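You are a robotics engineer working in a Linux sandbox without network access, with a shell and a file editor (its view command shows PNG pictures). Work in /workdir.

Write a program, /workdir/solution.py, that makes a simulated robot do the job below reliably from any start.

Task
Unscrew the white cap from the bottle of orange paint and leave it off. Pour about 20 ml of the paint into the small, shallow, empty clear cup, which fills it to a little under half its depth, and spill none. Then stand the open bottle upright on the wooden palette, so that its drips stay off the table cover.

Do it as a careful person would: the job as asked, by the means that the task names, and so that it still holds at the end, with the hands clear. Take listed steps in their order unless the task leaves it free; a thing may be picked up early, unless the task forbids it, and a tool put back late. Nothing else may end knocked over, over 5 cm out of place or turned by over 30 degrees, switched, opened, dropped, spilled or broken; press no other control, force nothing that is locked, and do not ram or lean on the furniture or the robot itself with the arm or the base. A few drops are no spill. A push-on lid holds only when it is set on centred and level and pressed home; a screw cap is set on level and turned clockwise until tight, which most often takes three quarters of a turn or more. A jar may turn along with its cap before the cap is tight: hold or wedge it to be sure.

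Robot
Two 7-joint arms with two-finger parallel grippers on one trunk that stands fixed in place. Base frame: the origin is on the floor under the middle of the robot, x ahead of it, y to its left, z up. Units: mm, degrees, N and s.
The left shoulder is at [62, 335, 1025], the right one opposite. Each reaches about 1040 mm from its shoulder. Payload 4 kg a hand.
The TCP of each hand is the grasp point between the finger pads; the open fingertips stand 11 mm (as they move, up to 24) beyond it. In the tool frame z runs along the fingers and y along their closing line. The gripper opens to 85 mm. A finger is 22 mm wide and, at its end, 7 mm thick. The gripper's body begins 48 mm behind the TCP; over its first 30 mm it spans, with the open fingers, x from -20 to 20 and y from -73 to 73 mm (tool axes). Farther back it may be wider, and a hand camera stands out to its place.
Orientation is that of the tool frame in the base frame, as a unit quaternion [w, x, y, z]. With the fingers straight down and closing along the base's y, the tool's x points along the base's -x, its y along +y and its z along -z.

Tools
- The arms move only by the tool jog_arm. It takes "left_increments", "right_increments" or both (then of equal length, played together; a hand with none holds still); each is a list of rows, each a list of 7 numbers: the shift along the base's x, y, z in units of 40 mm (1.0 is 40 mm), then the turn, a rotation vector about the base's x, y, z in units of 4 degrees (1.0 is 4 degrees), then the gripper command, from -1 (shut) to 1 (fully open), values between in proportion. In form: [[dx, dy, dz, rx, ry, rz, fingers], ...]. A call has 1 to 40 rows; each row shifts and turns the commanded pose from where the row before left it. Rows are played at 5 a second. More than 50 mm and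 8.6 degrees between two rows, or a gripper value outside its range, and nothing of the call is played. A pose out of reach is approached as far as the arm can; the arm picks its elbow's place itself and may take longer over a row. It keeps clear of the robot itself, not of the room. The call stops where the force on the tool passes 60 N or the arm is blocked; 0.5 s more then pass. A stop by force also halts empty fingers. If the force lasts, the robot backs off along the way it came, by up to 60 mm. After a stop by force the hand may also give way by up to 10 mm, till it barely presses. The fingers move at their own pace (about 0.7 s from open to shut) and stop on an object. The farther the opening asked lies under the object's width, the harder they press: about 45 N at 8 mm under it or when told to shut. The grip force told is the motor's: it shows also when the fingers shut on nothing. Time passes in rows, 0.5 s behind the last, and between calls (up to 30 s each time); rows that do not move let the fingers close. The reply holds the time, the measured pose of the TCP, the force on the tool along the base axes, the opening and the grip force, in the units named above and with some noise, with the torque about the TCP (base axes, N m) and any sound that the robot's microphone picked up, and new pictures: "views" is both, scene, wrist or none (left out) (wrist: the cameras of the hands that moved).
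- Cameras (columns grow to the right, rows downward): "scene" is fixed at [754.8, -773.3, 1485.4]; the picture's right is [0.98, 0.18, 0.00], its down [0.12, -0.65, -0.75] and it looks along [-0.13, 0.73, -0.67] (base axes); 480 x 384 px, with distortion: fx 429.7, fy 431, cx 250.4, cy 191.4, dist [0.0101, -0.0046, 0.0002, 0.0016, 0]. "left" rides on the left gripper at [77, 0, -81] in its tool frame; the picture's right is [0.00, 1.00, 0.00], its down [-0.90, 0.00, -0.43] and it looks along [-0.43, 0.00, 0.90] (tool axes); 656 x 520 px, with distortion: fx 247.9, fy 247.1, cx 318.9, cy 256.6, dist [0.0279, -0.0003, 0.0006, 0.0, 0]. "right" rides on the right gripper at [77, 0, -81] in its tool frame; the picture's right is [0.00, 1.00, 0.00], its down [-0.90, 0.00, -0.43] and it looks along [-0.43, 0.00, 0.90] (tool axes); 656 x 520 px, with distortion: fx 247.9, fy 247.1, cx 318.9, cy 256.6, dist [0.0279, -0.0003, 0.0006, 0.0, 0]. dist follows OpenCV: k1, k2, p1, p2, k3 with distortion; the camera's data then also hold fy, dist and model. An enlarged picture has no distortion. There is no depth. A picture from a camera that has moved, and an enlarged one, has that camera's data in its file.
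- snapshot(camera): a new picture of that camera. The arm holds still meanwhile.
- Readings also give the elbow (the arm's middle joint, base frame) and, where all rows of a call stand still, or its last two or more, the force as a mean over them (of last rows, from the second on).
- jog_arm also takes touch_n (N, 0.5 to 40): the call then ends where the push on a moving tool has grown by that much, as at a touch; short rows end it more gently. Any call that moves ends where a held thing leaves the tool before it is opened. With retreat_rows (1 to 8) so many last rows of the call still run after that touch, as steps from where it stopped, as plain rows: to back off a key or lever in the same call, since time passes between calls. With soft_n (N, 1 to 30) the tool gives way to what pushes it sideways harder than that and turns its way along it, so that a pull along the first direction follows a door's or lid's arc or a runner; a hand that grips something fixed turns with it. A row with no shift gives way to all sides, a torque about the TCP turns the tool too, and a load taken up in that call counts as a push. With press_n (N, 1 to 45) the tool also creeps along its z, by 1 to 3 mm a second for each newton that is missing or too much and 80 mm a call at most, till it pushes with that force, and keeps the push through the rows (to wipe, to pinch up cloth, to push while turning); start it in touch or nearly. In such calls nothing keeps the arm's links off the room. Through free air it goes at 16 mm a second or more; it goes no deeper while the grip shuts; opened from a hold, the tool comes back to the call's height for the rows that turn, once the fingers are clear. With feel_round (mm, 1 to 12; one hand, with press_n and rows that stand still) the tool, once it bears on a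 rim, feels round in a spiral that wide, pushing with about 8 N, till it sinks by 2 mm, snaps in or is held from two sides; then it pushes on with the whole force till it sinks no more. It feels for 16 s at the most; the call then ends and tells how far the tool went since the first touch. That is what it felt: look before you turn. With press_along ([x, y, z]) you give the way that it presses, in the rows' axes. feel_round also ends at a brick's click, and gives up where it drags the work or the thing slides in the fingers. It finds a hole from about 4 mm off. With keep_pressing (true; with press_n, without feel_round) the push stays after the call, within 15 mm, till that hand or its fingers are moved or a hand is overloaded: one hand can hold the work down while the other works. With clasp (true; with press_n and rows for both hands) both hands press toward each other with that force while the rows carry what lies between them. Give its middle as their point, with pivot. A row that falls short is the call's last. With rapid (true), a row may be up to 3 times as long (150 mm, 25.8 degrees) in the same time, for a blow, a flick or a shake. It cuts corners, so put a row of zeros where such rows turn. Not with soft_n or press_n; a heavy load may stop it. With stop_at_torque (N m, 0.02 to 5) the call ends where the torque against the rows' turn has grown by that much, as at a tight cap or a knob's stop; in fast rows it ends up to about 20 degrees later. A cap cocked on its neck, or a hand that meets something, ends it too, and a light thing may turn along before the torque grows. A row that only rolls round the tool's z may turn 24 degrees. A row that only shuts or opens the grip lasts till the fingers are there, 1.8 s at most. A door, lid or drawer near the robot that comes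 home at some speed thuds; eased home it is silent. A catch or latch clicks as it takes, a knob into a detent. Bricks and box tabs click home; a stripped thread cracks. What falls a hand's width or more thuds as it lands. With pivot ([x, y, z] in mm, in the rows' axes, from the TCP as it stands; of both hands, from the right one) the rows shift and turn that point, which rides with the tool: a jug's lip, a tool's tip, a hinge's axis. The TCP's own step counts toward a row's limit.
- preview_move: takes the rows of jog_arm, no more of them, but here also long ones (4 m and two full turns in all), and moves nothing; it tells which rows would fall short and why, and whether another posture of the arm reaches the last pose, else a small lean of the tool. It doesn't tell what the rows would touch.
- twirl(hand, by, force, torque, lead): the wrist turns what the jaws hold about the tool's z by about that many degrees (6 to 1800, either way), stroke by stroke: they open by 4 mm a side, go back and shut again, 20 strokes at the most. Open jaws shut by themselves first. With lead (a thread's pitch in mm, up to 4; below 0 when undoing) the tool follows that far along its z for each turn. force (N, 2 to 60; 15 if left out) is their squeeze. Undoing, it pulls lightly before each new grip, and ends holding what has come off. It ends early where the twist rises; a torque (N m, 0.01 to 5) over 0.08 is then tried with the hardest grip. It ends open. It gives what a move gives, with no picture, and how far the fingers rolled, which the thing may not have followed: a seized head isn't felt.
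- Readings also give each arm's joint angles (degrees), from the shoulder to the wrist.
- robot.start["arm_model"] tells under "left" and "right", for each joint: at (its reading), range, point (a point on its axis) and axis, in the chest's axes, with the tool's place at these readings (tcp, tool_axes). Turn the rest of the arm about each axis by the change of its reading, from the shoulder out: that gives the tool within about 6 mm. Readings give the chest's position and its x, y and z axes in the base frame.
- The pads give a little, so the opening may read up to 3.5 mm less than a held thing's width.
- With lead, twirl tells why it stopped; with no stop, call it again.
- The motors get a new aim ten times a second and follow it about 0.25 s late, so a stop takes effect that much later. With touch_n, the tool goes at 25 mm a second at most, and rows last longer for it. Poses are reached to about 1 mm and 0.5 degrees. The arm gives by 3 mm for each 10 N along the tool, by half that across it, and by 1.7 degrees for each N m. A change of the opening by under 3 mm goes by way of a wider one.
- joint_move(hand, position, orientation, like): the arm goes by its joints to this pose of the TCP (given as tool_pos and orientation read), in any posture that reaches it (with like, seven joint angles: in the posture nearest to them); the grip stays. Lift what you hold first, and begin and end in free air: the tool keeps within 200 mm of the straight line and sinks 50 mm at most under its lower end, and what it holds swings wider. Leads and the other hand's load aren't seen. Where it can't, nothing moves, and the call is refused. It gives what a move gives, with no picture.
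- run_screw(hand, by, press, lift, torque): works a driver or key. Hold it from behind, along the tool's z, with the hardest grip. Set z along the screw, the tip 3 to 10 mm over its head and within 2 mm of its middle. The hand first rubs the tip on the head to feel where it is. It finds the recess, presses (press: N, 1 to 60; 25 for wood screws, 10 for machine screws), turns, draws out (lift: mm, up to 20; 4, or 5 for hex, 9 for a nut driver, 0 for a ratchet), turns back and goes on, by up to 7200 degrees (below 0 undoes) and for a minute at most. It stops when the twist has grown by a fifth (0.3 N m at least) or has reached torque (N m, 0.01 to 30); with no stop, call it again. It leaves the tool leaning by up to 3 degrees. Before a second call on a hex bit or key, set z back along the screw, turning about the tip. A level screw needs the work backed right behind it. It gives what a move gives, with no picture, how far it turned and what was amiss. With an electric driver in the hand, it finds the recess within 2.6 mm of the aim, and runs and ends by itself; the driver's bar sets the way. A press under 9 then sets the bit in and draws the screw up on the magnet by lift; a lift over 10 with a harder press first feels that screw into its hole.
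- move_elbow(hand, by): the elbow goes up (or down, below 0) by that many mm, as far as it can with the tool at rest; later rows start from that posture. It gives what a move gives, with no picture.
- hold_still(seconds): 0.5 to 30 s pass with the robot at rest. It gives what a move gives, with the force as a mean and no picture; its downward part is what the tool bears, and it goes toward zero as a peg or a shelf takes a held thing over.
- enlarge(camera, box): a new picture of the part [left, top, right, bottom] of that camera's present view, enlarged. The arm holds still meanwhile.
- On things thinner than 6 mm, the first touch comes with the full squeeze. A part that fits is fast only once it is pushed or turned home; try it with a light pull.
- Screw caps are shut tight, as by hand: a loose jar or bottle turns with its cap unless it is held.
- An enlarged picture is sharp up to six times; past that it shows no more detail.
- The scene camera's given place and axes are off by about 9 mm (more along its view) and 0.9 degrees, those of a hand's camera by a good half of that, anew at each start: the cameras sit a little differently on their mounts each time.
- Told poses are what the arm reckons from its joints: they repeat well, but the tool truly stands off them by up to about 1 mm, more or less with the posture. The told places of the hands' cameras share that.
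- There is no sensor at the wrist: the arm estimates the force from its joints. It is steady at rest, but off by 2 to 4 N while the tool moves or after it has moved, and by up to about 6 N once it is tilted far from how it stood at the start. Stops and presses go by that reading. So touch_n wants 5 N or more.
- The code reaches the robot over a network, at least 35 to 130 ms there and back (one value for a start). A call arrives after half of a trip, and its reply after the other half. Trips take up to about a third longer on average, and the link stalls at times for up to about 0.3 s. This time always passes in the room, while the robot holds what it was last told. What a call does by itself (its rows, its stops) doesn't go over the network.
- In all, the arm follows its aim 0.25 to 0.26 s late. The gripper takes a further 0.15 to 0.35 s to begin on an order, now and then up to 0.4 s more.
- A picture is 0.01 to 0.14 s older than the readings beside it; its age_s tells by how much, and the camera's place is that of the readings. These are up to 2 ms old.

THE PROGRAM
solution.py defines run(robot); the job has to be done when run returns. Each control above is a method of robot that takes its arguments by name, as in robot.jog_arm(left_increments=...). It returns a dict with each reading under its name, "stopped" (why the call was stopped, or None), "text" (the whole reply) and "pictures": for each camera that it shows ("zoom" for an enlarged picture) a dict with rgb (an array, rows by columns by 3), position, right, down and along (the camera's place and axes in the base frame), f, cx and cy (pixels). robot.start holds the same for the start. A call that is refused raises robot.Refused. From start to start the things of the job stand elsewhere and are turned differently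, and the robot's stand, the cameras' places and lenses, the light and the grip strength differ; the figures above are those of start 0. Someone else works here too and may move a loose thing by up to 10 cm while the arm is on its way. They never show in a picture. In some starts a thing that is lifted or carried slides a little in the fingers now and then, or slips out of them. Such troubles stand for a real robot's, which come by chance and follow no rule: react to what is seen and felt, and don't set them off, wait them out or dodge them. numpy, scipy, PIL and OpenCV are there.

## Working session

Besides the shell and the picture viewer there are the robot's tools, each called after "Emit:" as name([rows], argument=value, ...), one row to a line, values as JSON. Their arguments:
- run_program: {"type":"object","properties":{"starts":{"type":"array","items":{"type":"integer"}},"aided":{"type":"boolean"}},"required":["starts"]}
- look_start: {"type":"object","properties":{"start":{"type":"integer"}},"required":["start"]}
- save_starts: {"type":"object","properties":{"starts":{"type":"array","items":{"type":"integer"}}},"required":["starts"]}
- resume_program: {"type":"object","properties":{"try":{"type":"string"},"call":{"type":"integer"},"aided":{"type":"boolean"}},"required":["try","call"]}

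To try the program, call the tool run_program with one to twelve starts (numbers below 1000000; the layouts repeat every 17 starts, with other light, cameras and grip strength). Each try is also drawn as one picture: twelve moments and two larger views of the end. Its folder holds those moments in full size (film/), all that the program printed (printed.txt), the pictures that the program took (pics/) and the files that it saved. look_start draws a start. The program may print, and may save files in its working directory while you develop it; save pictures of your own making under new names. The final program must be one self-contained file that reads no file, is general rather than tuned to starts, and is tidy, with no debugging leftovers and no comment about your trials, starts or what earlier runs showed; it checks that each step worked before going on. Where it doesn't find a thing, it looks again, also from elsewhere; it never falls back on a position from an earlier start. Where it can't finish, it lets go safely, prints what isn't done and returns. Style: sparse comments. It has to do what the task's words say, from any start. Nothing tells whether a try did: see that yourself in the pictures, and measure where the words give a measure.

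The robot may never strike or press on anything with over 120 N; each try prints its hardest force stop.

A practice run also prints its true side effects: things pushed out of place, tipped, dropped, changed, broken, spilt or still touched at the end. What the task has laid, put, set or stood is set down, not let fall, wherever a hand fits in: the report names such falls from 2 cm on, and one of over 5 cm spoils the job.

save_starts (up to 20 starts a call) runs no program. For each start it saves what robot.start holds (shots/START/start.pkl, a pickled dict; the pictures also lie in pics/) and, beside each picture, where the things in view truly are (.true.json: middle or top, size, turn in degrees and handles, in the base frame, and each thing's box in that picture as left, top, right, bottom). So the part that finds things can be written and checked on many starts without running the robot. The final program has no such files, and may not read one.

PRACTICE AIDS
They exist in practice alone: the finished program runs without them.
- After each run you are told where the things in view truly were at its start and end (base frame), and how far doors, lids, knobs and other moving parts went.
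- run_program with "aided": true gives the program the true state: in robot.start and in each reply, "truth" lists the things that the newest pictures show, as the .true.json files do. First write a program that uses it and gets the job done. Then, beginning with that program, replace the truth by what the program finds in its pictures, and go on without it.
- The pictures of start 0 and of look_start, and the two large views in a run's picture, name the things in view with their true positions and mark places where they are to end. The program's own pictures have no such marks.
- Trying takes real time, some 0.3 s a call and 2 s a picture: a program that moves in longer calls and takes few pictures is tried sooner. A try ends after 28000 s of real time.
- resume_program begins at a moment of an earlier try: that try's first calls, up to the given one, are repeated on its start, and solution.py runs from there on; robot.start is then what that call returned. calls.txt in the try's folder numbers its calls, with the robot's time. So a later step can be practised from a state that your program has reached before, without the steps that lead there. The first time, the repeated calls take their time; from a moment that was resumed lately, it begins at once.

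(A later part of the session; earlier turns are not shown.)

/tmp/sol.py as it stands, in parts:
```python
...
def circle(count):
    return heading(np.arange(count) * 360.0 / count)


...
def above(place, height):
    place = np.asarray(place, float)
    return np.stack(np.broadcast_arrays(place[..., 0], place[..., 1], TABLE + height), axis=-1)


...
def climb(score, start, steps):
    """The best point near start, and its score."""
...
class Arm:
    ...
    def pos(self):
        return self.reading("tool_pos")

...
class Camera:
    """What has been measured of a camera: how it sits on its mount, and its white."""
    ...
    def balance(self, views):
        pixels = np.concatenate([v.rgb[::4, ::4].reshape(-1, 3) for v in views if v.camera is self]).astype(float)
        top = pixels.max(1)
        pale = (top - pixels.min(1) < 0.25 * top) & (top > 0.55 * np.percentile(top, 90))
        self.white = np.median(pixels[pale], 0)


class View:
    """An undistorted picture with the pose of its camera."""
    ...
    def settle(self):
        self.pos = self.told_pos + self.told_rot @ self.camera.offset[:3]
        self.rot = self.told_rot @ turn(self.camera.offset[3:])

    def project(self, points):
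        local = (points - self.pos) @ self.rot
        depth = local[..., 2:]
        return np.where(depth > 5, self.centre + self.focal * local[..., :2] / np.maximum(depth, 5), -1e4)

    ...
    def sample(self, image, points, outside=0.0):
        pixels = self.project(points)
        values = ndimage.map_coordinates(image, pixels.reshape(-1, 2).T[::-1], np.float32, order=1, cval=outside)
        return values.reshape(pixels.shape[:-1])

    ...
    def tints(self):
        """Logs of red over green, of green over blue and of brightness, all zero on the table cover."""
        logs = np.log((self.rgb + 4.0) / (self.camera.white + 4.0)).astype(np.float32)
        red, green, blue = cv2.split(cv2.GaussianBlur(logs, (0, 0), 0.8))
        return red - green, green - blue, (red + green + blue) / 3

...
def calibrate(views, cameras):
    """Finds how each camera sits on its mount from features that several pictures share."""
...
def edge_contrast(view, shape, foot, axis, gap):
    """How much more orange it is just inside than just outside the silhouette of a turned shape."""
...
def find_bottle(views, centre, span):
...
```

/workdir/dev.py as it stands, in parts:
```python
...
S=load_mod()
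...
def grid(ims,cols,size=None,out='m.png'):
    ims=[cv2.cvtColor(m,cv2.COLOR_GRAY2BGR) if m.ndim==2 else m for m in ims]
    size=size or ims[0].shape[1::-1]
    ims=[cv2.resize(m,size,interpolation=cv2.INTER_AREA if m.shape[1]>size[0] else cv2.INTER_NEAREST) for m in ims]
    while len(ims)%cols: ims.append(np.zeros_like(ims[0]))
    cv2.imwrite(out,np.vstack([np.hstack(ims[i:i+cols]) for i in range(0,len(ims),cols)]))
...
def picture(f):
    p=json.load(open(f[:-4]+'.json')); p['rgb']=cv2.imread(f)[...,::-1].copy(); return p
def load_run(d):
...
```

View /workdir/m.png

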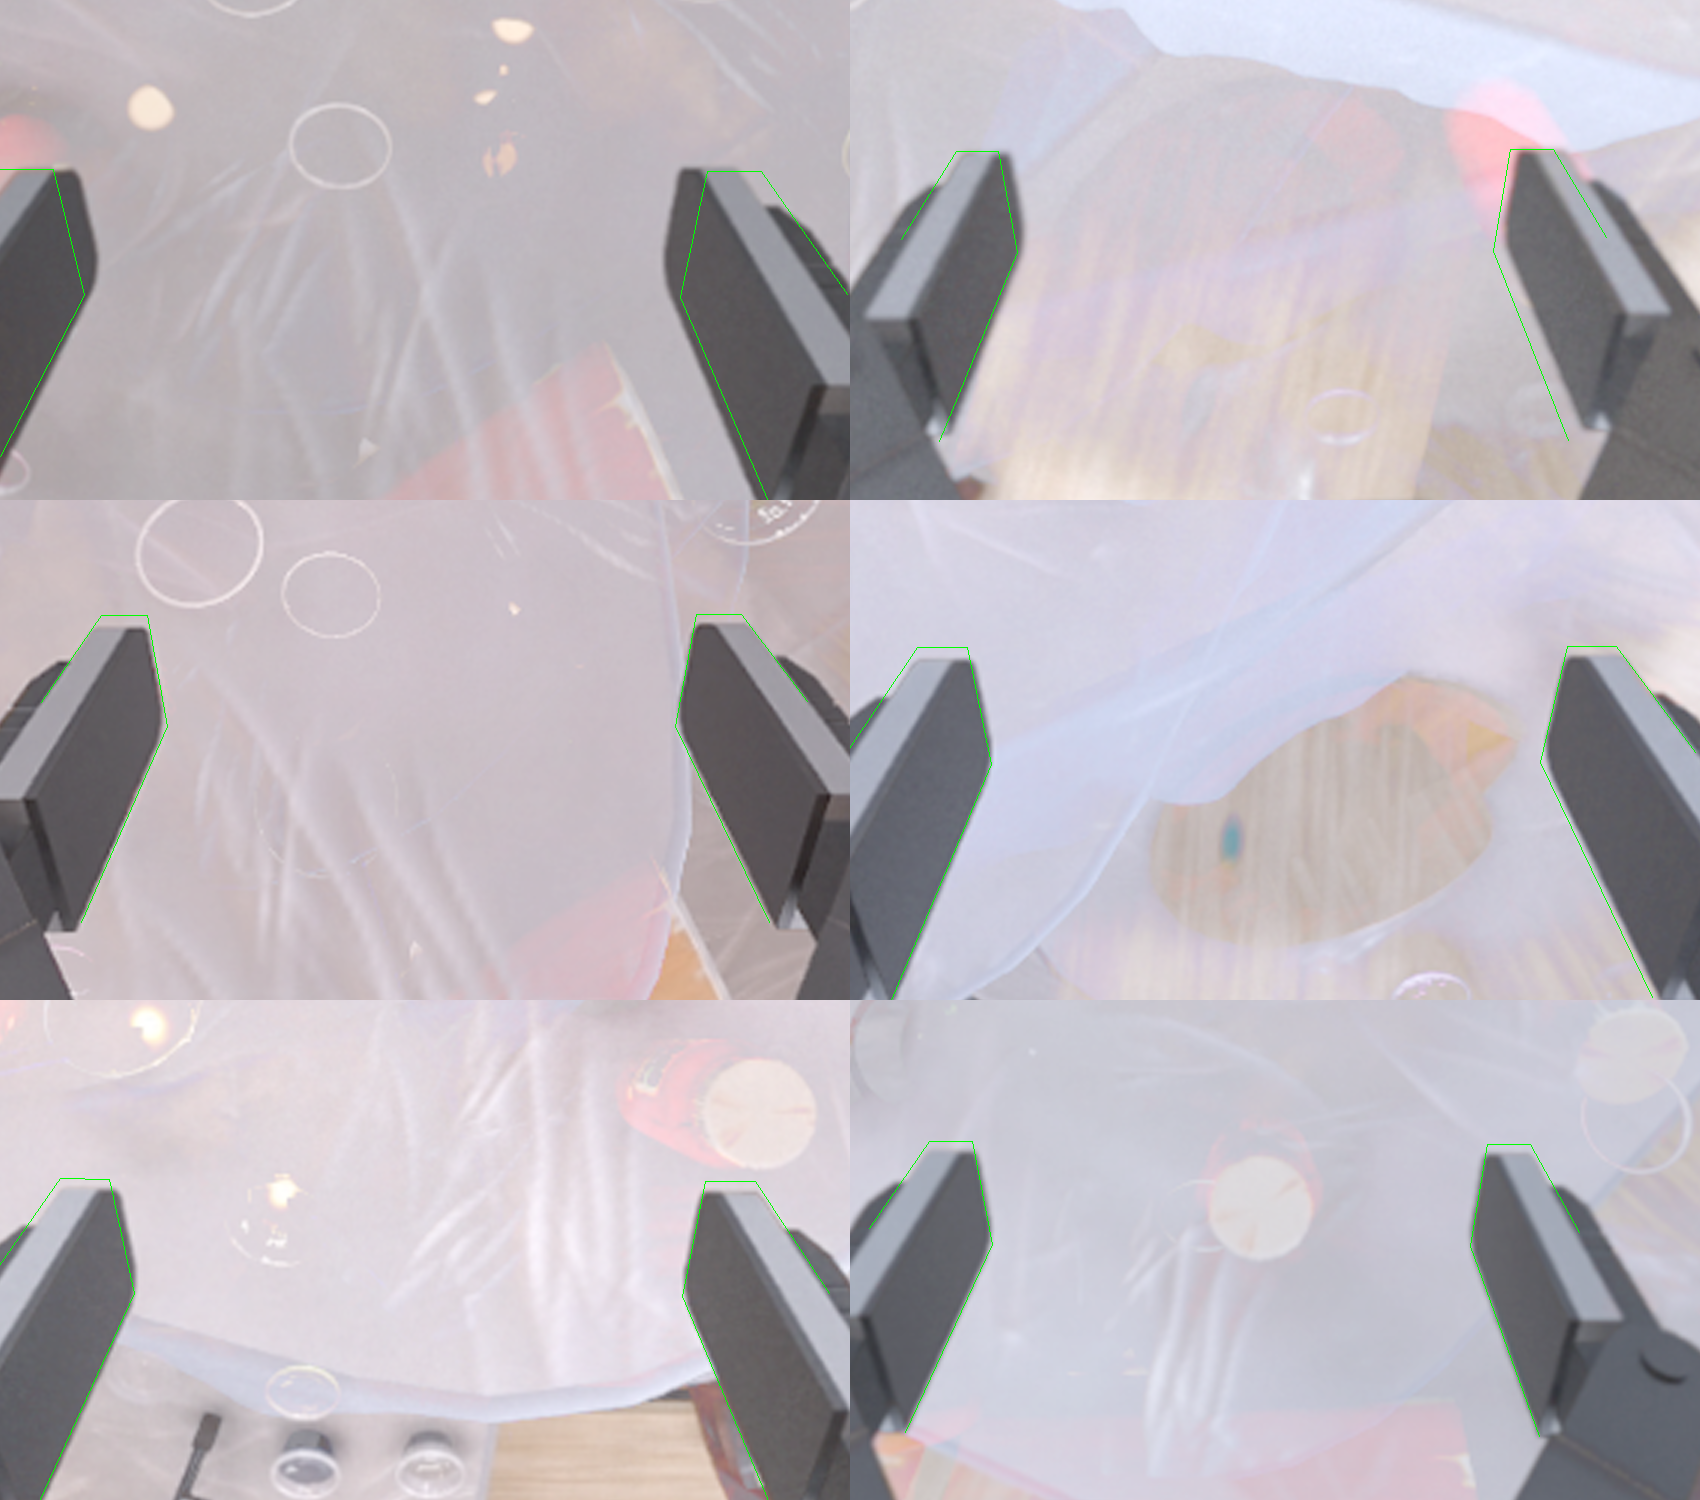

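```bash
cd /workdir && cat > t22.py <<'E'
from dev import *
import sys
d='runs/016_start108'
views,cams=load_run(d)
print(list(views)[:30])
T=np.array([654.,-121.])
ims=[]
for k,v in list(views.items())[:26]:
    p,q=S.find_bottle([v],T,30)
    print(k,(p-T).round(1),round(q,2),v.pos.round(0))
for k in list(views)[9:24]:
    v=views[k]
    if 'right' not in k: continue
    im=v.rgb[...,::-1].copy()
    for h in (0,3,105,138):
        r=30.8 if h<120 else 24.5
        cv2.polylines(im,[np.round(v.project(S.above(T,h)+r*S.circle(40))).astype(np.int32)],True,(0,255,0),1)
    ims.append(im)
grid(ims[:6],3)
E
python3 t22.py
```

```text
['000_left', '000_right', '000_scene', '004_left', '006_left', '009_left', '013_right', '015_right', '018_right', '026_left', '027_right', '029_left', '030_right', '038_left', '039_right', '041_left', '042_right', '044_left', '045_right', '048_right', '050_right', '053_left', '055_right', '056_left', '058_right', '059_left', '061_right', '062_left', '065_right', '066_left']
000_left [-0.1  1.1] 0.32 [ 375.  120. 1154.]
000_right [-1.2 -0.1] 0.43 [ 391. -270. 1178.]
000_scene [ 0.8 -2. ] 0.49 [ 763. -803. 1465.]
004_left [ 1.3 -0.5] 0.43 [ 552.   16. 1224.]
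006_left [1.7 0.8] 0.47 [ 441.   94. 1108.]
009_left [1.7 0.3] 0.44 [ 505.  238. 1186.]
013_right [ 2.6 -0.4] 0.53 [ 556. -173. 1242.]
015_right [ 0.4 -1.5] 0.52 [ 470. -261. 1127.]
018_right [ 0.  -0.2] 0.44 [ 509. -395. 1206.]
026_left [ 2.7 -2.5] 0.44 [ 518.  200. 1142.]
027_right [9.4 6.9] 0.56 [ 561. -236. 1074.]
029_left [ 2.6 -2.5] 0.44 [ 518.  200. 1142.]
030_right [8.  6.6] 0.81 [ 562. -239.  924.]
038_left [ 2.6 -2.1] 0.44 [ 521.  206. 1143.]
039_right [9. 7.] 0.54 [ 567. -230. 1073.]
041_left [ 2.6 -2.4] 0.45 [ 521.  206. 1143.]
042_right [7.7 7.2] 0.81 [ 568. -229.  924.]
044_left [ 2.5 -2.3] 0.45 [ 521.  206. 1143.]
045_right [7.9 6.7] 0.78 [ 590. -204.  923.]
048_right [6.8 6.5] 0.54 [ 612. -176.  925.]
050_right [8.8 5.7] 0.52 [ 612. -176.  925.]
053_left [ 2.6 -2. ] 0.49 [ 495.  235. 1134.]
055_right [24.8 11.6] 0.36 [ 613. -176.  939.]
056_left [ 11.3 -16. ] 0.4 [ 495.  235. 1134.]
058_right [-23.   32.9] 0.3 [ 580. -146.  939.]
059_left [-23.1  11.8] 0.4 [ 495.  235. 1134.]
```

View /workdir/m.png

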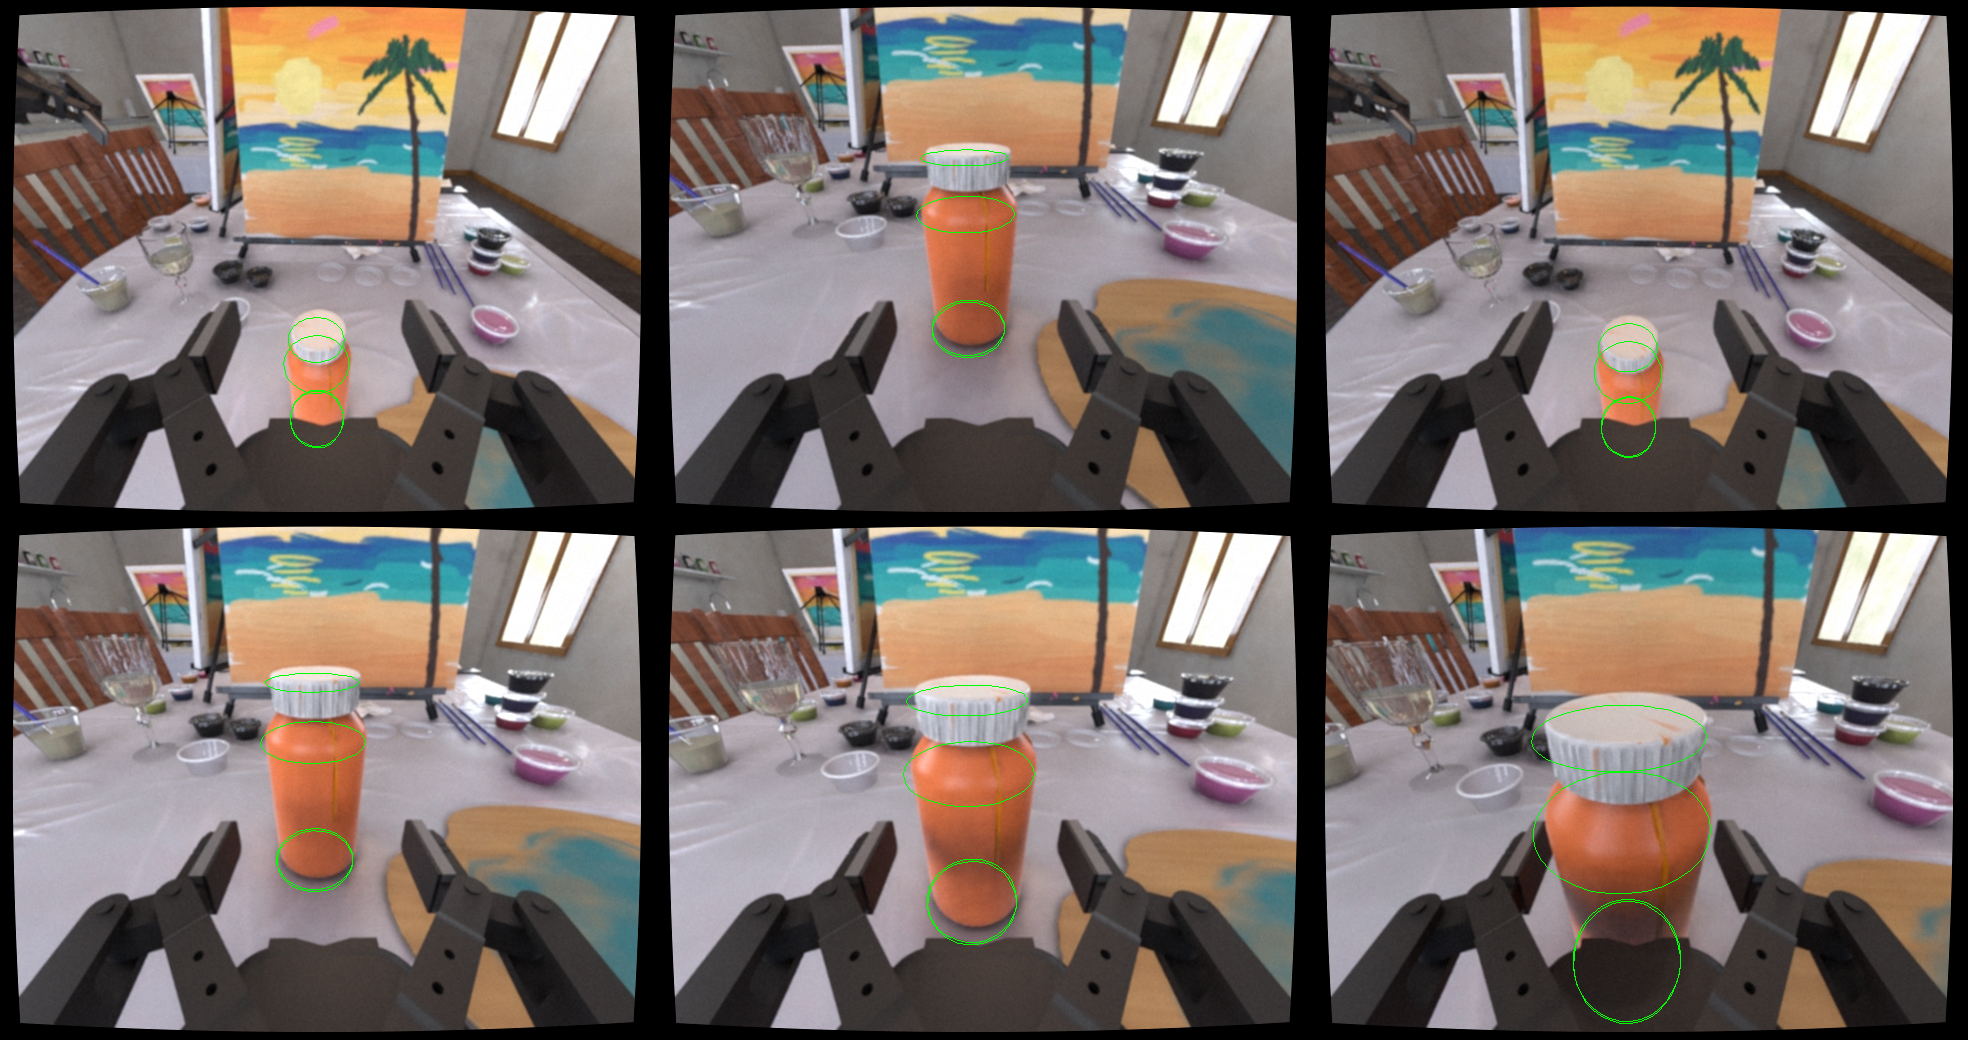

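```bash
cd /workdir && cat > t23.py <<'E'
from dev import *
from scipy import optimize
d='runs/016_start108'
views,cams=load_run(d)
T=np.array([654.,-121.])
cam=cams['right']; print(cam.offset)
vs=[views[k] for k in ('000_right','013_right','015_right','018_right','027_right','030_right','045_right','048_right')]
o0=cam.offset.copy()
def score(x,gap):
    cam.offset=x
    for v in vs: v.settle()
    return np.mean([S.edge_contrast(v,S.BODY,S.above(T,0),S.UP,gap) for v in vs])
x=o0
for gap in (6,4,2.5,2,2):
    x,q=S.climb(lambda x:score(x,gap),x,[4,4,6,.5,.5,.5]); print(gap,x.round(2).tolist(),q)
score(x,2)
v=views['030_right']
a=np.radians(25.5); C=np.array([[0,1,0],[-np.cos(a),0,-np.sin(a)],[-np.sin(a),0,np.cos(a)]]).T
ims=[]
for o in (o0,x):
    cam.offset=o; v.settle()
    R=v.told_rot@C.T; p=v.told_pos-R@S.CAMERA_MOUNT; print(p)
    im=cv2.resize(v.rgb[...,::-1],None,fx=3,fy=3,interpolation=cv2.INTER_CUBIC)
    for s in (-1,1):
        P=np.array([[11,49.5,-10],[11,49.5,11],[11,42.5,11],[-11,42.5,11],[-11,42.5,-25]])*[1,s,1]
        px=v.project(P@R.T+p)
        cv2.polylines(im,[np.round((px+.5)*3-.5).astype(np.int32)],False,(0,255,0),1)
    for h in (3,105):
        cv2.polylines(im,[np.round((v.project(S.above(T,h)+30.8*S.circle(40))+.5)*3-.5).astype(np.int32)],True,(0,255,0),1)
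    ims.append(im[400:1250,550:1400])
grid(ims,2)
E
python3 t23.py; cat runs/016_start108/pics/030_right.json; echo; cat runs/016_start108/pics/013_right.json; echo;  sed -n 20,30p runs/016_start108/calls.txt | cut -c1-200
```

```text
[  0.9  -2.1 -11.8  -0.3  -0.1   0.1]
6 [-1.69, -1.92, -30.57, -0.52, 0.02, 0.54] 0.7047182893807841
4 [-1.45, -1.18, -25.34, -0.5, 0.06, 0.48] 0.6501973085877282
2.5 [-0.93, 2.71, -21.75, 0.12, -0.04, 0.44] 0.575788879246999
2 [-1.45, 3.8, -21.61, 0.28, 0.04, 0.45] 0.5238801198034415
2 [-1.43, 4.02, -21.61, 0.31, 0.03, 0.45] 0.5241499157469549
[ 614.1 -176.6  830.5]
[ 614.1 -176.6  830.5]
{"position": [567.2, -231.9, 915.6], "right": [0.7641, -0.6451, 0.0017], "down": [-0.3363, -0.4007, -0.8523], "along": [0.5505, 0.6507, -0.523], "f": 247.9, "cx": 318.9, "cy": 256.6, "fy": 247.1, "dist": [0.0279, -0.0003, 0.0006, 0.0, 0], "model": "radial", "age_s": 0.107}
{"position": [554.0, -171.5, 1229.7], "right": [-0.1575, -0.9875, 0.0079], "down": [-0.9875, 0.1575, -0.0076], "along": [0.0063, -0.0089, -0.9999], "f": 247.9, "cx": 318.9, "cy": 256.6, "fy": 247.1, "dist": [0.0279, -0.0003, 0.0006, 0.0, 0], "model": "radial", "age_s": 0.132}
20 52.4 s snapshot
21 54.9 s jog_arm
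22 55.0 s snapshot
23 55.1 s snapshot
24 56.3 s jog_arm
25 57.3 s jog_arm
26 59.1 s jog_arm
27 62.2 s jog_arm
28 64.6 s jog_arm
29 64.7 s snapshot
30 64.8 s snapshot
```

View /workdir/m.png

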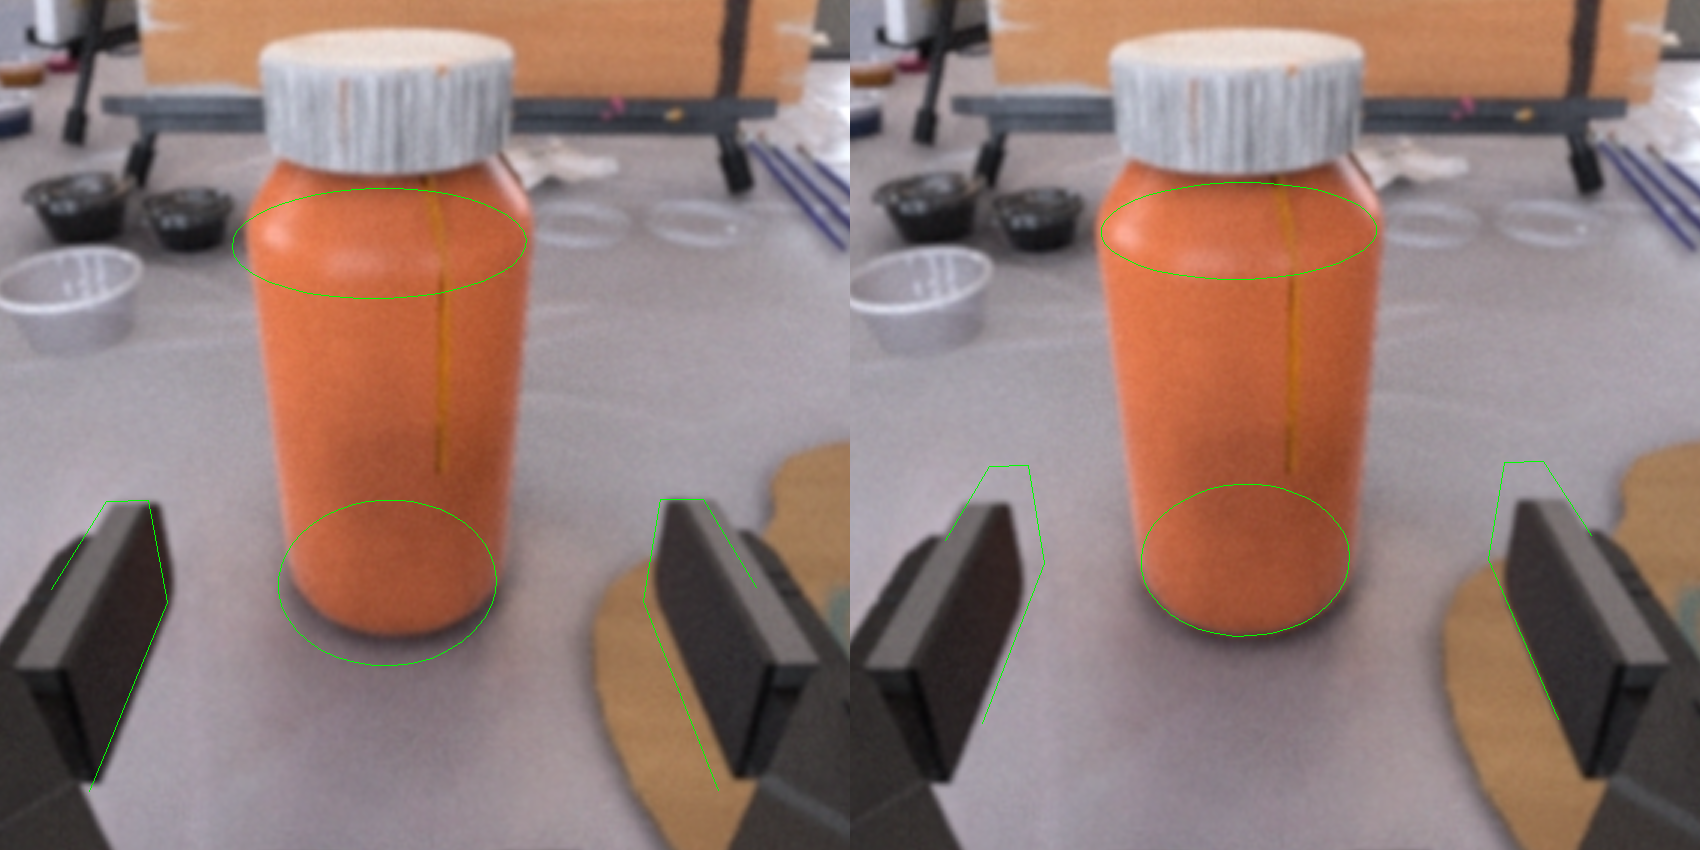

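Emit:
save_starts(starts=[100,101,102,103,104,105,106,107,108,109,110,111,27,36])

```text
shots/100: start.pkl, pics/000_scene.true.json, pics/000_right.true.json, pics/000_left.true.json
shots/101: start.pkl, pics/000_scene.true.json, pics/000_right.true.json, pics/000_left.true.json
shots/102: start.pkl, pics/000_scene.true.json, pics/000_right.true.json, pics/000_left.true.json
shots/103: start.pkl, pics/000_scene.true.json, pics/000_right.true.json, pics/000_left.true.json
shots/104: start.pkl, 
shots/105: start.pkl, pics/000_scene.true.json, pics/000_right.true.json, pics/000_left.true.json
shots/106: start.pkl, 
shots/107: start.pkl, pics/000_scene.true.json, pics/000_right.true.json, pics/000_left.true.json
shots/108: start.pkl, pics/000_scene.true.json, pics/000_right.true.json, pics/000_left.true.json
shots/109: start.pkl, pics/000_scene.true.json, pics/000_right.true.json, pics/000_left.true.json
shots/110: start.pkl, pics/000_scene.true.json, pics/000_right.true.json, pics/000_left.true.json
shots/111: start.pkl, pics/000_scene.true.json, pics/000_right.true.json, pics/000_left.true.json
shots/27: start.pkl, pics/000_scene.true.json, pics/000_right.true.json, pics/000_left.true.json
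shots/36: start.pkl, pics/000_scene.true.json, pics/000_right.true.json, pics/000_left.true.json
```

```bash
cd /workdir && ls shots; ls shots/108 shots/108/pics; python3 - <<'E'
import json,glob
f=glob.glob('/workdir/shots/108/**/*scene*.true.json',recursive=True)[0]
print(open(f).read()[:900])
E
```

```text
0
1
10
100
101
102
103
104
105
106
107
108
109
11
110
111
12
13
14
15
16
2
27
3
36
4
5
6
7
8
9
shots/108:
pics
start.pkl

shots/108/pics:
000_left.json
000_left.png
000_left.true.json
000_right.json
000_right.png
000_right.true.json
000_scene.json
000_scene.png
000_scene.true.json
{"time_s": 0.0, "things": [{"name": "paint bottle", "centre": [654.0, -121.0, 829.0], "size": [63.0, 63.0, 138.0], "yaw": 118.0, "tilt": 0, "foot_top_z": [760.0, 898.0], "box": [225, 205, 257, 260]}, {"name": "portion cup", "centre": [634.0, 79.0, 775.0], "size": [58.0, 55.0, 29.0], "yaw": 18.0, "tilt": 0, "foot_top_z": [760.0, 789.0], "box": [231, 173, 258, 194]}, {"name": "paint palette", "centre": [771.0, -290.0, 762.0], "size": [300.0, 215.0, 4.0], "yaw": 135.0, "tilt": 0, "foot_top_z": [760.0, 764.0], "box": [222, 268, 369, 393]}, {"name": "white wine glass", "centre": [592.0, 178.0, 835.0], "size": [68.0, 68.0, 150.0], "yaw": 135.0, "tilt": 0, "foot_top_z": [760.0, 910.0], "box": [220, 107, 248, 172]}, {"name": "bottle cap", "centre": [654.0, -121.0, 892.0], "size": [49.0, 49.0, 18.0], "yaw": 118.0, "tilt": 0, "foot_top_z": [883.0, 901.0], "box": [227, 190, 254, 213]}, {"name": "ro
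```

```bash
cd /workdir && ls -R shots/104 shots/106; ls runs/016_start104/pics | head -8; python3 - <<'E'
import pickle
for n in (104,108):
    s=pickle.load(open(f'/workdir/shots/{n}/start.pkl','rb'))
    print(n,list(s),list(s['pictures']),s['time'], s['text'][:300])
E
```

```text
shots/104:
pics
start.pkl

shots/104/pics:
000_left.json
000_left.png
000_right.json
000_right.png
000_scene.json
000_scene.png

shots/106:
pics
start.pkl

shots/106/pics:
000_left.json
000_left.png
000_right.json
000_right.png
000_scene.json
000_scene.png
000_left.json
000_left.png
000_right.json
000_right.png
000_scene.json
000_scene.png
004_left.json
004_left.png
104 ['stopped', 'text', 'time', 'left_tool_pos', 'left_orientation', 'left_force', 'left_torque', 'left_opening', 'left_grasp_force', 'left_joint angles', 'left_elbow', 'right_tool_pos', 'right_orientation', 'right_force', 'right_torque', 'right_opening', 'right_grasp_force', 'right_joint angles', 'right_elbow', 'chest position', 'chest axes', 'pictures', 'arm_model'] ['scene', 'right', 'left'] 0.0 time: 0.0
left_tool_pos: [512.8, 179.5, 1042.1]
left_orientation: [0.0, 0.0, 1.0, 0.0]
left_force: [0.0, 0.0, 0.0]
left_torque: [0.0, 0.0, 0.0]
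left_opening: 85.2
left_grasp_force: 0.1
left_joint angles: [-6.2, 29.0, -41.1, 76.1, 18.8, 81.7, 146.1]
left_elbow: [257.9, 359.0, 1395.0]
right_tool_pos: 
108 ['stopped', 'text', 'time', 'left_tool_pos', 'left_orientation', 'left_force', 'left_torque', 'left_opening', 'left_grasp_force', 'left_joint angles', 'left_elbow', 'right_tool_pos', 'right_orientation', 'right_force', 'right_torque', 'right_opening', 'right_grasp_force', 'right_joint angles', 'right_elbow', 'chest position', 'chest axes', 'pictures', 'arm_model'] ['scene', 'right', 'left'] 0.0 time: 0.0
left_tool_pos: [444.4, 115.9, 1085.6]
left_orientation: [0.0, 0.0, 1.0, -0.001]
left_force: [0.0, 0.0, 0.0]
left_torque: [0.0, 0.0, 0.0]
left_opening: 85.2
left_grasp_force: 0.2
left_joint angles: [9.5, 20.0, -28.7, 77.4, 9.4, 84.9, 142.4]
left_elbow: [200.2, 312.8, 1420.9]
right_tool_pos:
```

```bash
cd /workdir && cat > t24.py <<'E'
from dev import *
from scipy.spatial.transform import Rotation
import sys
def finger_edges(tip):
    lines=[((-11,42.5,-22),(-11,42.5,tip-4),(0,-1,0)),((-8,42.5,tip),(8,42.5,tip),(0,-1,0)),((11,44,tip),(11,48,tip),(0,0,1))]
    pts=np.concatenate([np.linspace([a,o],[b,o],8) for a,b,o in lines])
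    return np.concatenate([pts,pts*[1,-1,1]])
def locate(cam,views,pos,rot,tip):
    vs=[v for v in views if v.camera is cam]; view=vs[0]
    light=np.max([v.tints[2] for v in vs],0)
    E=finger_edges(tip)@rot.T; P,O=pos+E[:,0],E[:,1]
    def score(shifts,gap):
        p=P-(shifts@view.told_rot.T)[...,None,:]
        return np.clip(view.sample(light,p+gap*O)-view.sample(light,p-gap*O),-.3,1).mean(-1)
    G=np.array(list(S.itertools.product(range(-12,13,2),range(-12,13,2),range(-33,34,3))),float)
    x=G[np.argmax(score(G,2))]
    x,q=S.climb(lambda s:score(s,1.2),x,[1,1,2])
    return S.climb(lambda s:score(s,0.6),x,[.5,.5,1])
for d in sorted(glob.glob('runs/01[456]_*')):
    n=int(d.split('start')[1])
    st=pickle.load(open(f'shots/{n}/start.pkl','rb'))
    files=sorted(glob.glob(d+'/pics/*.png'))[:9]
    cams={k:S.Camera(k) for k in ('scene','left','right')}
    sv=[S.View(picture(f),cams[f.split('_')[-1][:-4]]) for f in files]
    for c in cams.values(): c.balance(sv)
    out=[]
    for side in ('left','right'):
        rot=Rotation.from_quat(np.roll(st[side+'_orientation'],-1)).as_matrix(); pos=np.array(st[side+'_tool_pos'])
        x,q=locate(cams[side],sv,pos,rot,float(sys.argv[1]))
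        v=[v for v in sv if v.camera.name==side][0]
        out.append((x,q,(v.told_pos-pos)@rot))
    S.calibrate(sv,list(cams.values()))
    print(n,*[f"{x} q{q:.2f} sift{cams[s].offset[:3]} m{m} |" for (x,q,m),s in zip(out,('left','right'))],flush=True)
E
python3 t24.py 10
```

```text
0 [-7.8 -1.9  4. ] q0.54 sift[-6.2 -1.6  1.7] m[ 76.3   0.1 -81.9] | [ 3.7 -4.1 -4.9] q0.57 sift[ 2.9 -4.4 -6.5] m[ 77.7  -0.5 -81.9] |
10 [ 7.5 -2.5  9.9] q0.63 sift[ 6.7 -3.2  7.3] m[ 77.3   0.2 -82. ] | [-2.2 -0.9  2.6] q0.53 sift[-1.6 -1.1  0.7] m[ 76.4   0.7 -81.9] |
16 [-1.3 -2.3  9.1] q0.51 sift[-0.5 -2.7  7.2] m[ 77.2  -0.3 -81.9] | [-2.   1.8 -2.4] q0.52 sift[-1.6  2.7 -4.1] m[ 76.5   0.6 -81.8] |
5 [-3.8  2.5 -2.9] q0.51 sift[-3.2  1.5 -3.2] m[ 76.8  -0.1 -81.8] | [ 6.4 -7.8  4. ] q0.52 sift[ 6.5 -6.9  4.6] m[ 77.1   0.5 -82.1] |
7 [ 0.7  7.3 -7.6] q0.50 sift[  2.3   6.8 -10.3] m[ 76.8   0.4 -82.1] | [-5.8  4.3 -2.3] q0.46 sift[-7.9  5.  -4.1] m[ 77.1  -1.  -82.2] |
9 [ 3.9 -3.5 -5.1] q0.46 sift[ 3.7 -4.9 -6.9] m[ 77.1   0.4 -81.9] | [ 3.2 -1.3 -2. ] q0.53 sift[ 1.4 -1.2 -3. ] m[ 76.7  -1.1 -82.4] |
1 [-3.6  0.3  2.1] q0.58 sift[-3.6 -1.2  2.2] m[ 77.2   0.  -81.9] | [-1.3 -5.4 -3.8] q0.56 sift[ 0.6 -4.3 -2.9] m[ 76.5   0.  -82. ] |
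11 [-0.2 -2.6  3. ] q0.53 sift[ 0.1 -0.7  0.7] m[ 76.4  -0.3 -81.9] | [-2.4  0.6  2.7] q0.56 sift[-1.8 -0.6 -0.3] m[ 77.9   0.  -82.1] |
12 [ 2.1 -4.4 -3.5] q0.45 sift[ 3.2 -3.8 -3.9] m[ 76.7  -0.2 -82. ] | [ -4.1  -3.9 -11.1] q0.52 sift[ -3.9  -4.4 -10.8] m[ 77.5   0.3 -82.2] |
13 [ 0.9  3.9 -2.6] q0.56 sift[ 1.2  3.9 -3.6] m[ 76.9   0.3 -82. ] | [ 2.6 -3.3  0.7] q0.61 sift[ 1.3 -3.6  0.1] m[ 77.1  -1.2 -81.9] |
14 [ 0.9 -1.1 -2. ] q0.60 sift[ 1.3 -0.6 -3. ] m[ 76.8   0.3 -82. ] | [-2.8 -1.2  1.4] q0.57 sift[-2.3 -2.8  0.6] m[ 77.3  -0.8 -82.1] |
15 [ 5.  -1.9  2.3] q0.51 sift[ 6.6 -1.7  1. ] m[ 76.6  -0.2 -82.1] | [-4.5  0.6 10.5] q0.63 sift[-3.2 -0.6  7.8] m[ 78.2   0.4 -82. ] |
27 [ 5.5 -2.5  5.7] q0.62 sift[ 5.8 -2.5  4.9] m[ 77.    0.5 -82.3] | [1.4 5.9 1.5] q0.54 sift[0.4 4.7 1.1] m[ 76.1   0.1 -82.1] |
3 [5.3 3.6 5.3] q0.51 sift[5.4 3.2 5. ] m[ 77.1  -0.2 -82. ] | [-0.6 -0.4  9.1] q0.62 sift[ 0.9 -0.5  9.5] m[ 77.3   1.2 -81.9] |
36 [3.6 4.1 1.9] q0.58 sift[3.6 2.4 0.8] m[ 76.4   0.1 -81.9] | [ 0.9  2.9 -2.1] q0.55 sift[ 1.2  2.2 -3.7] m[ 76.6  -0.8 -81.9] |
4 [-0.3  0.8 10. ] q0.63 sift[0.7 0.3 8.7] m[ 77.1   0.1 -82. ] | [-1.3  3.4  5.4] q0.59 sift[0.1 3.6 3.7] m[ 76.   -0.1 -81.9] |
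6 [-1.5 -0.   7.3] q0.51 sift[-1.1  0.1  7.8] m[ 77.5  -0.3 -82.1] | [2.4 1.5 5.6] q0.52 sift[2.  1.8 5.8] m[ 76.3   0.4 -82.1] |
8 [3.1 5.5 3.9] q0.50 sift[2.9 4.7 2.1] m[ 77.2  -0.1 -82.2] | [ 3.1  0.3 -2. ] q0.58 sift[ 4.4  0.1 -1.5] m[ 76.    0.1 -82.1] |
100 [-4.4  3.7 -7.9] q0.59 sift[-4.2  3.3 -7.5] m[ 77.2  -0.1 -81.9] | [-2.2 -0.7  5.7] q0.55 sift[-1.1 -0.3  5.4] m[ 77.    0.8 -82.2] |
101 [-2.7  5.9 -2.3] q0.61 sift[-1.7  6.3 -3.8] m[ 77.1   0.5 -82.3] | [-1.6  1.7  5.2] q0.56 sift[-2.5  0.8  6.3] m[ 75.9  -0.2 -82. ] |
102 [ 4.3  3.2 -3.2] q0.56 sift[ 3.5  2.4 -2.8] m[ 77.   -0.1 -81.7] | [-1.  -0.5  3.3] q0.51 sift[-3.1 -0.6  4.2] m[ 76.4   0.3 -82. ] |
103 [ 3.7 -1.1  0.7] q0.58 sift[ 3.2 -0.1 -0.8] m[ 76.4  -0.1 -81.8] | [ 1.2  2.4 -2. ] q0.55 sift[ 1.3  1.9 -2.8] m[ 77.3  -0.5 -81.9] |
104 [-2.1  2.9 -8.7] q0.55 sift[-1.2  1.9 -8.4] m[ 76.6   0.3 -81.7] | [ 0.9 -5.9 -4. ] q0.58 sift[ 0.7 -6.3 -4. ] m[ 77.5  -0.5 -82.1] |
105 [-4.8  5.3 12.6] q0.55 sift[-2.9  5.  10.9] m[ 76.7  -0.5 -82.1] | [ 1.7  3.1 -4.4] q0.57 sift[ 2.6  2.4 -6.5] m[ 77.5   0.5 -81.9] |
106 [2.3 0.6 9.9] q0.54 sift[ 1.6 -0.7  8.9] m[ 76.9   0.  -82. ] | [-10.   -0.5  -0.9] q0.52 sift[-8.9 -0.  -0.6] m[ 76.1   0.5 -81.9] |
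107 [-0.6  0.3 -9.1] q0.55 sift[-1.3 -0.7 -8.4] m[ 77.2   0.4 -82. ] | [1.6 1.  0.8] q0.51 sift[2.1 2.  0.6] m[ 76.2  -0.8 -82.2] |
108 [3.9 1.7 7.8] q0.61 sift[ 3.9  0.8 14.8] m[ 77.    0.3 -81.8] | [ -0.3  -0.6 -19.8] q0.45 sift[  0.9  -2.1 -11.8] m[ 72.5  -0.8 -75.2] |
109 [-0.6 -2.3  4.3] q0.53 sift[ 1.7 -2.3  5.3] m[ 76.9   0.2 -81.9] | [  5.2   0.4 -12. ] q0.49 sift[  4.5  -0.6 -11.1] m[ 77.2  -0.5 -81.7] |
110 [ 2.3 -1.4  0.4] q0.58 sift[ 3.9 -0.7 -0.4] m[ 76.7   0.1 -82.3] | [2.3 3.  5.9] q0.59 sift[3.1 4.2 5.1] m[ 77.4  -0.2 -81.7] |
111 [ 0.7 -4.4 -4.3] q0.56 sift[-0.4 -4.6 -2.9] m[ 76.9   0.1 -81.9] | [-1.2  2.6  3.5] q0.57 sift[-1.5  3.1  5.5] m[ 76.3  -0.2 -82. ] |
```

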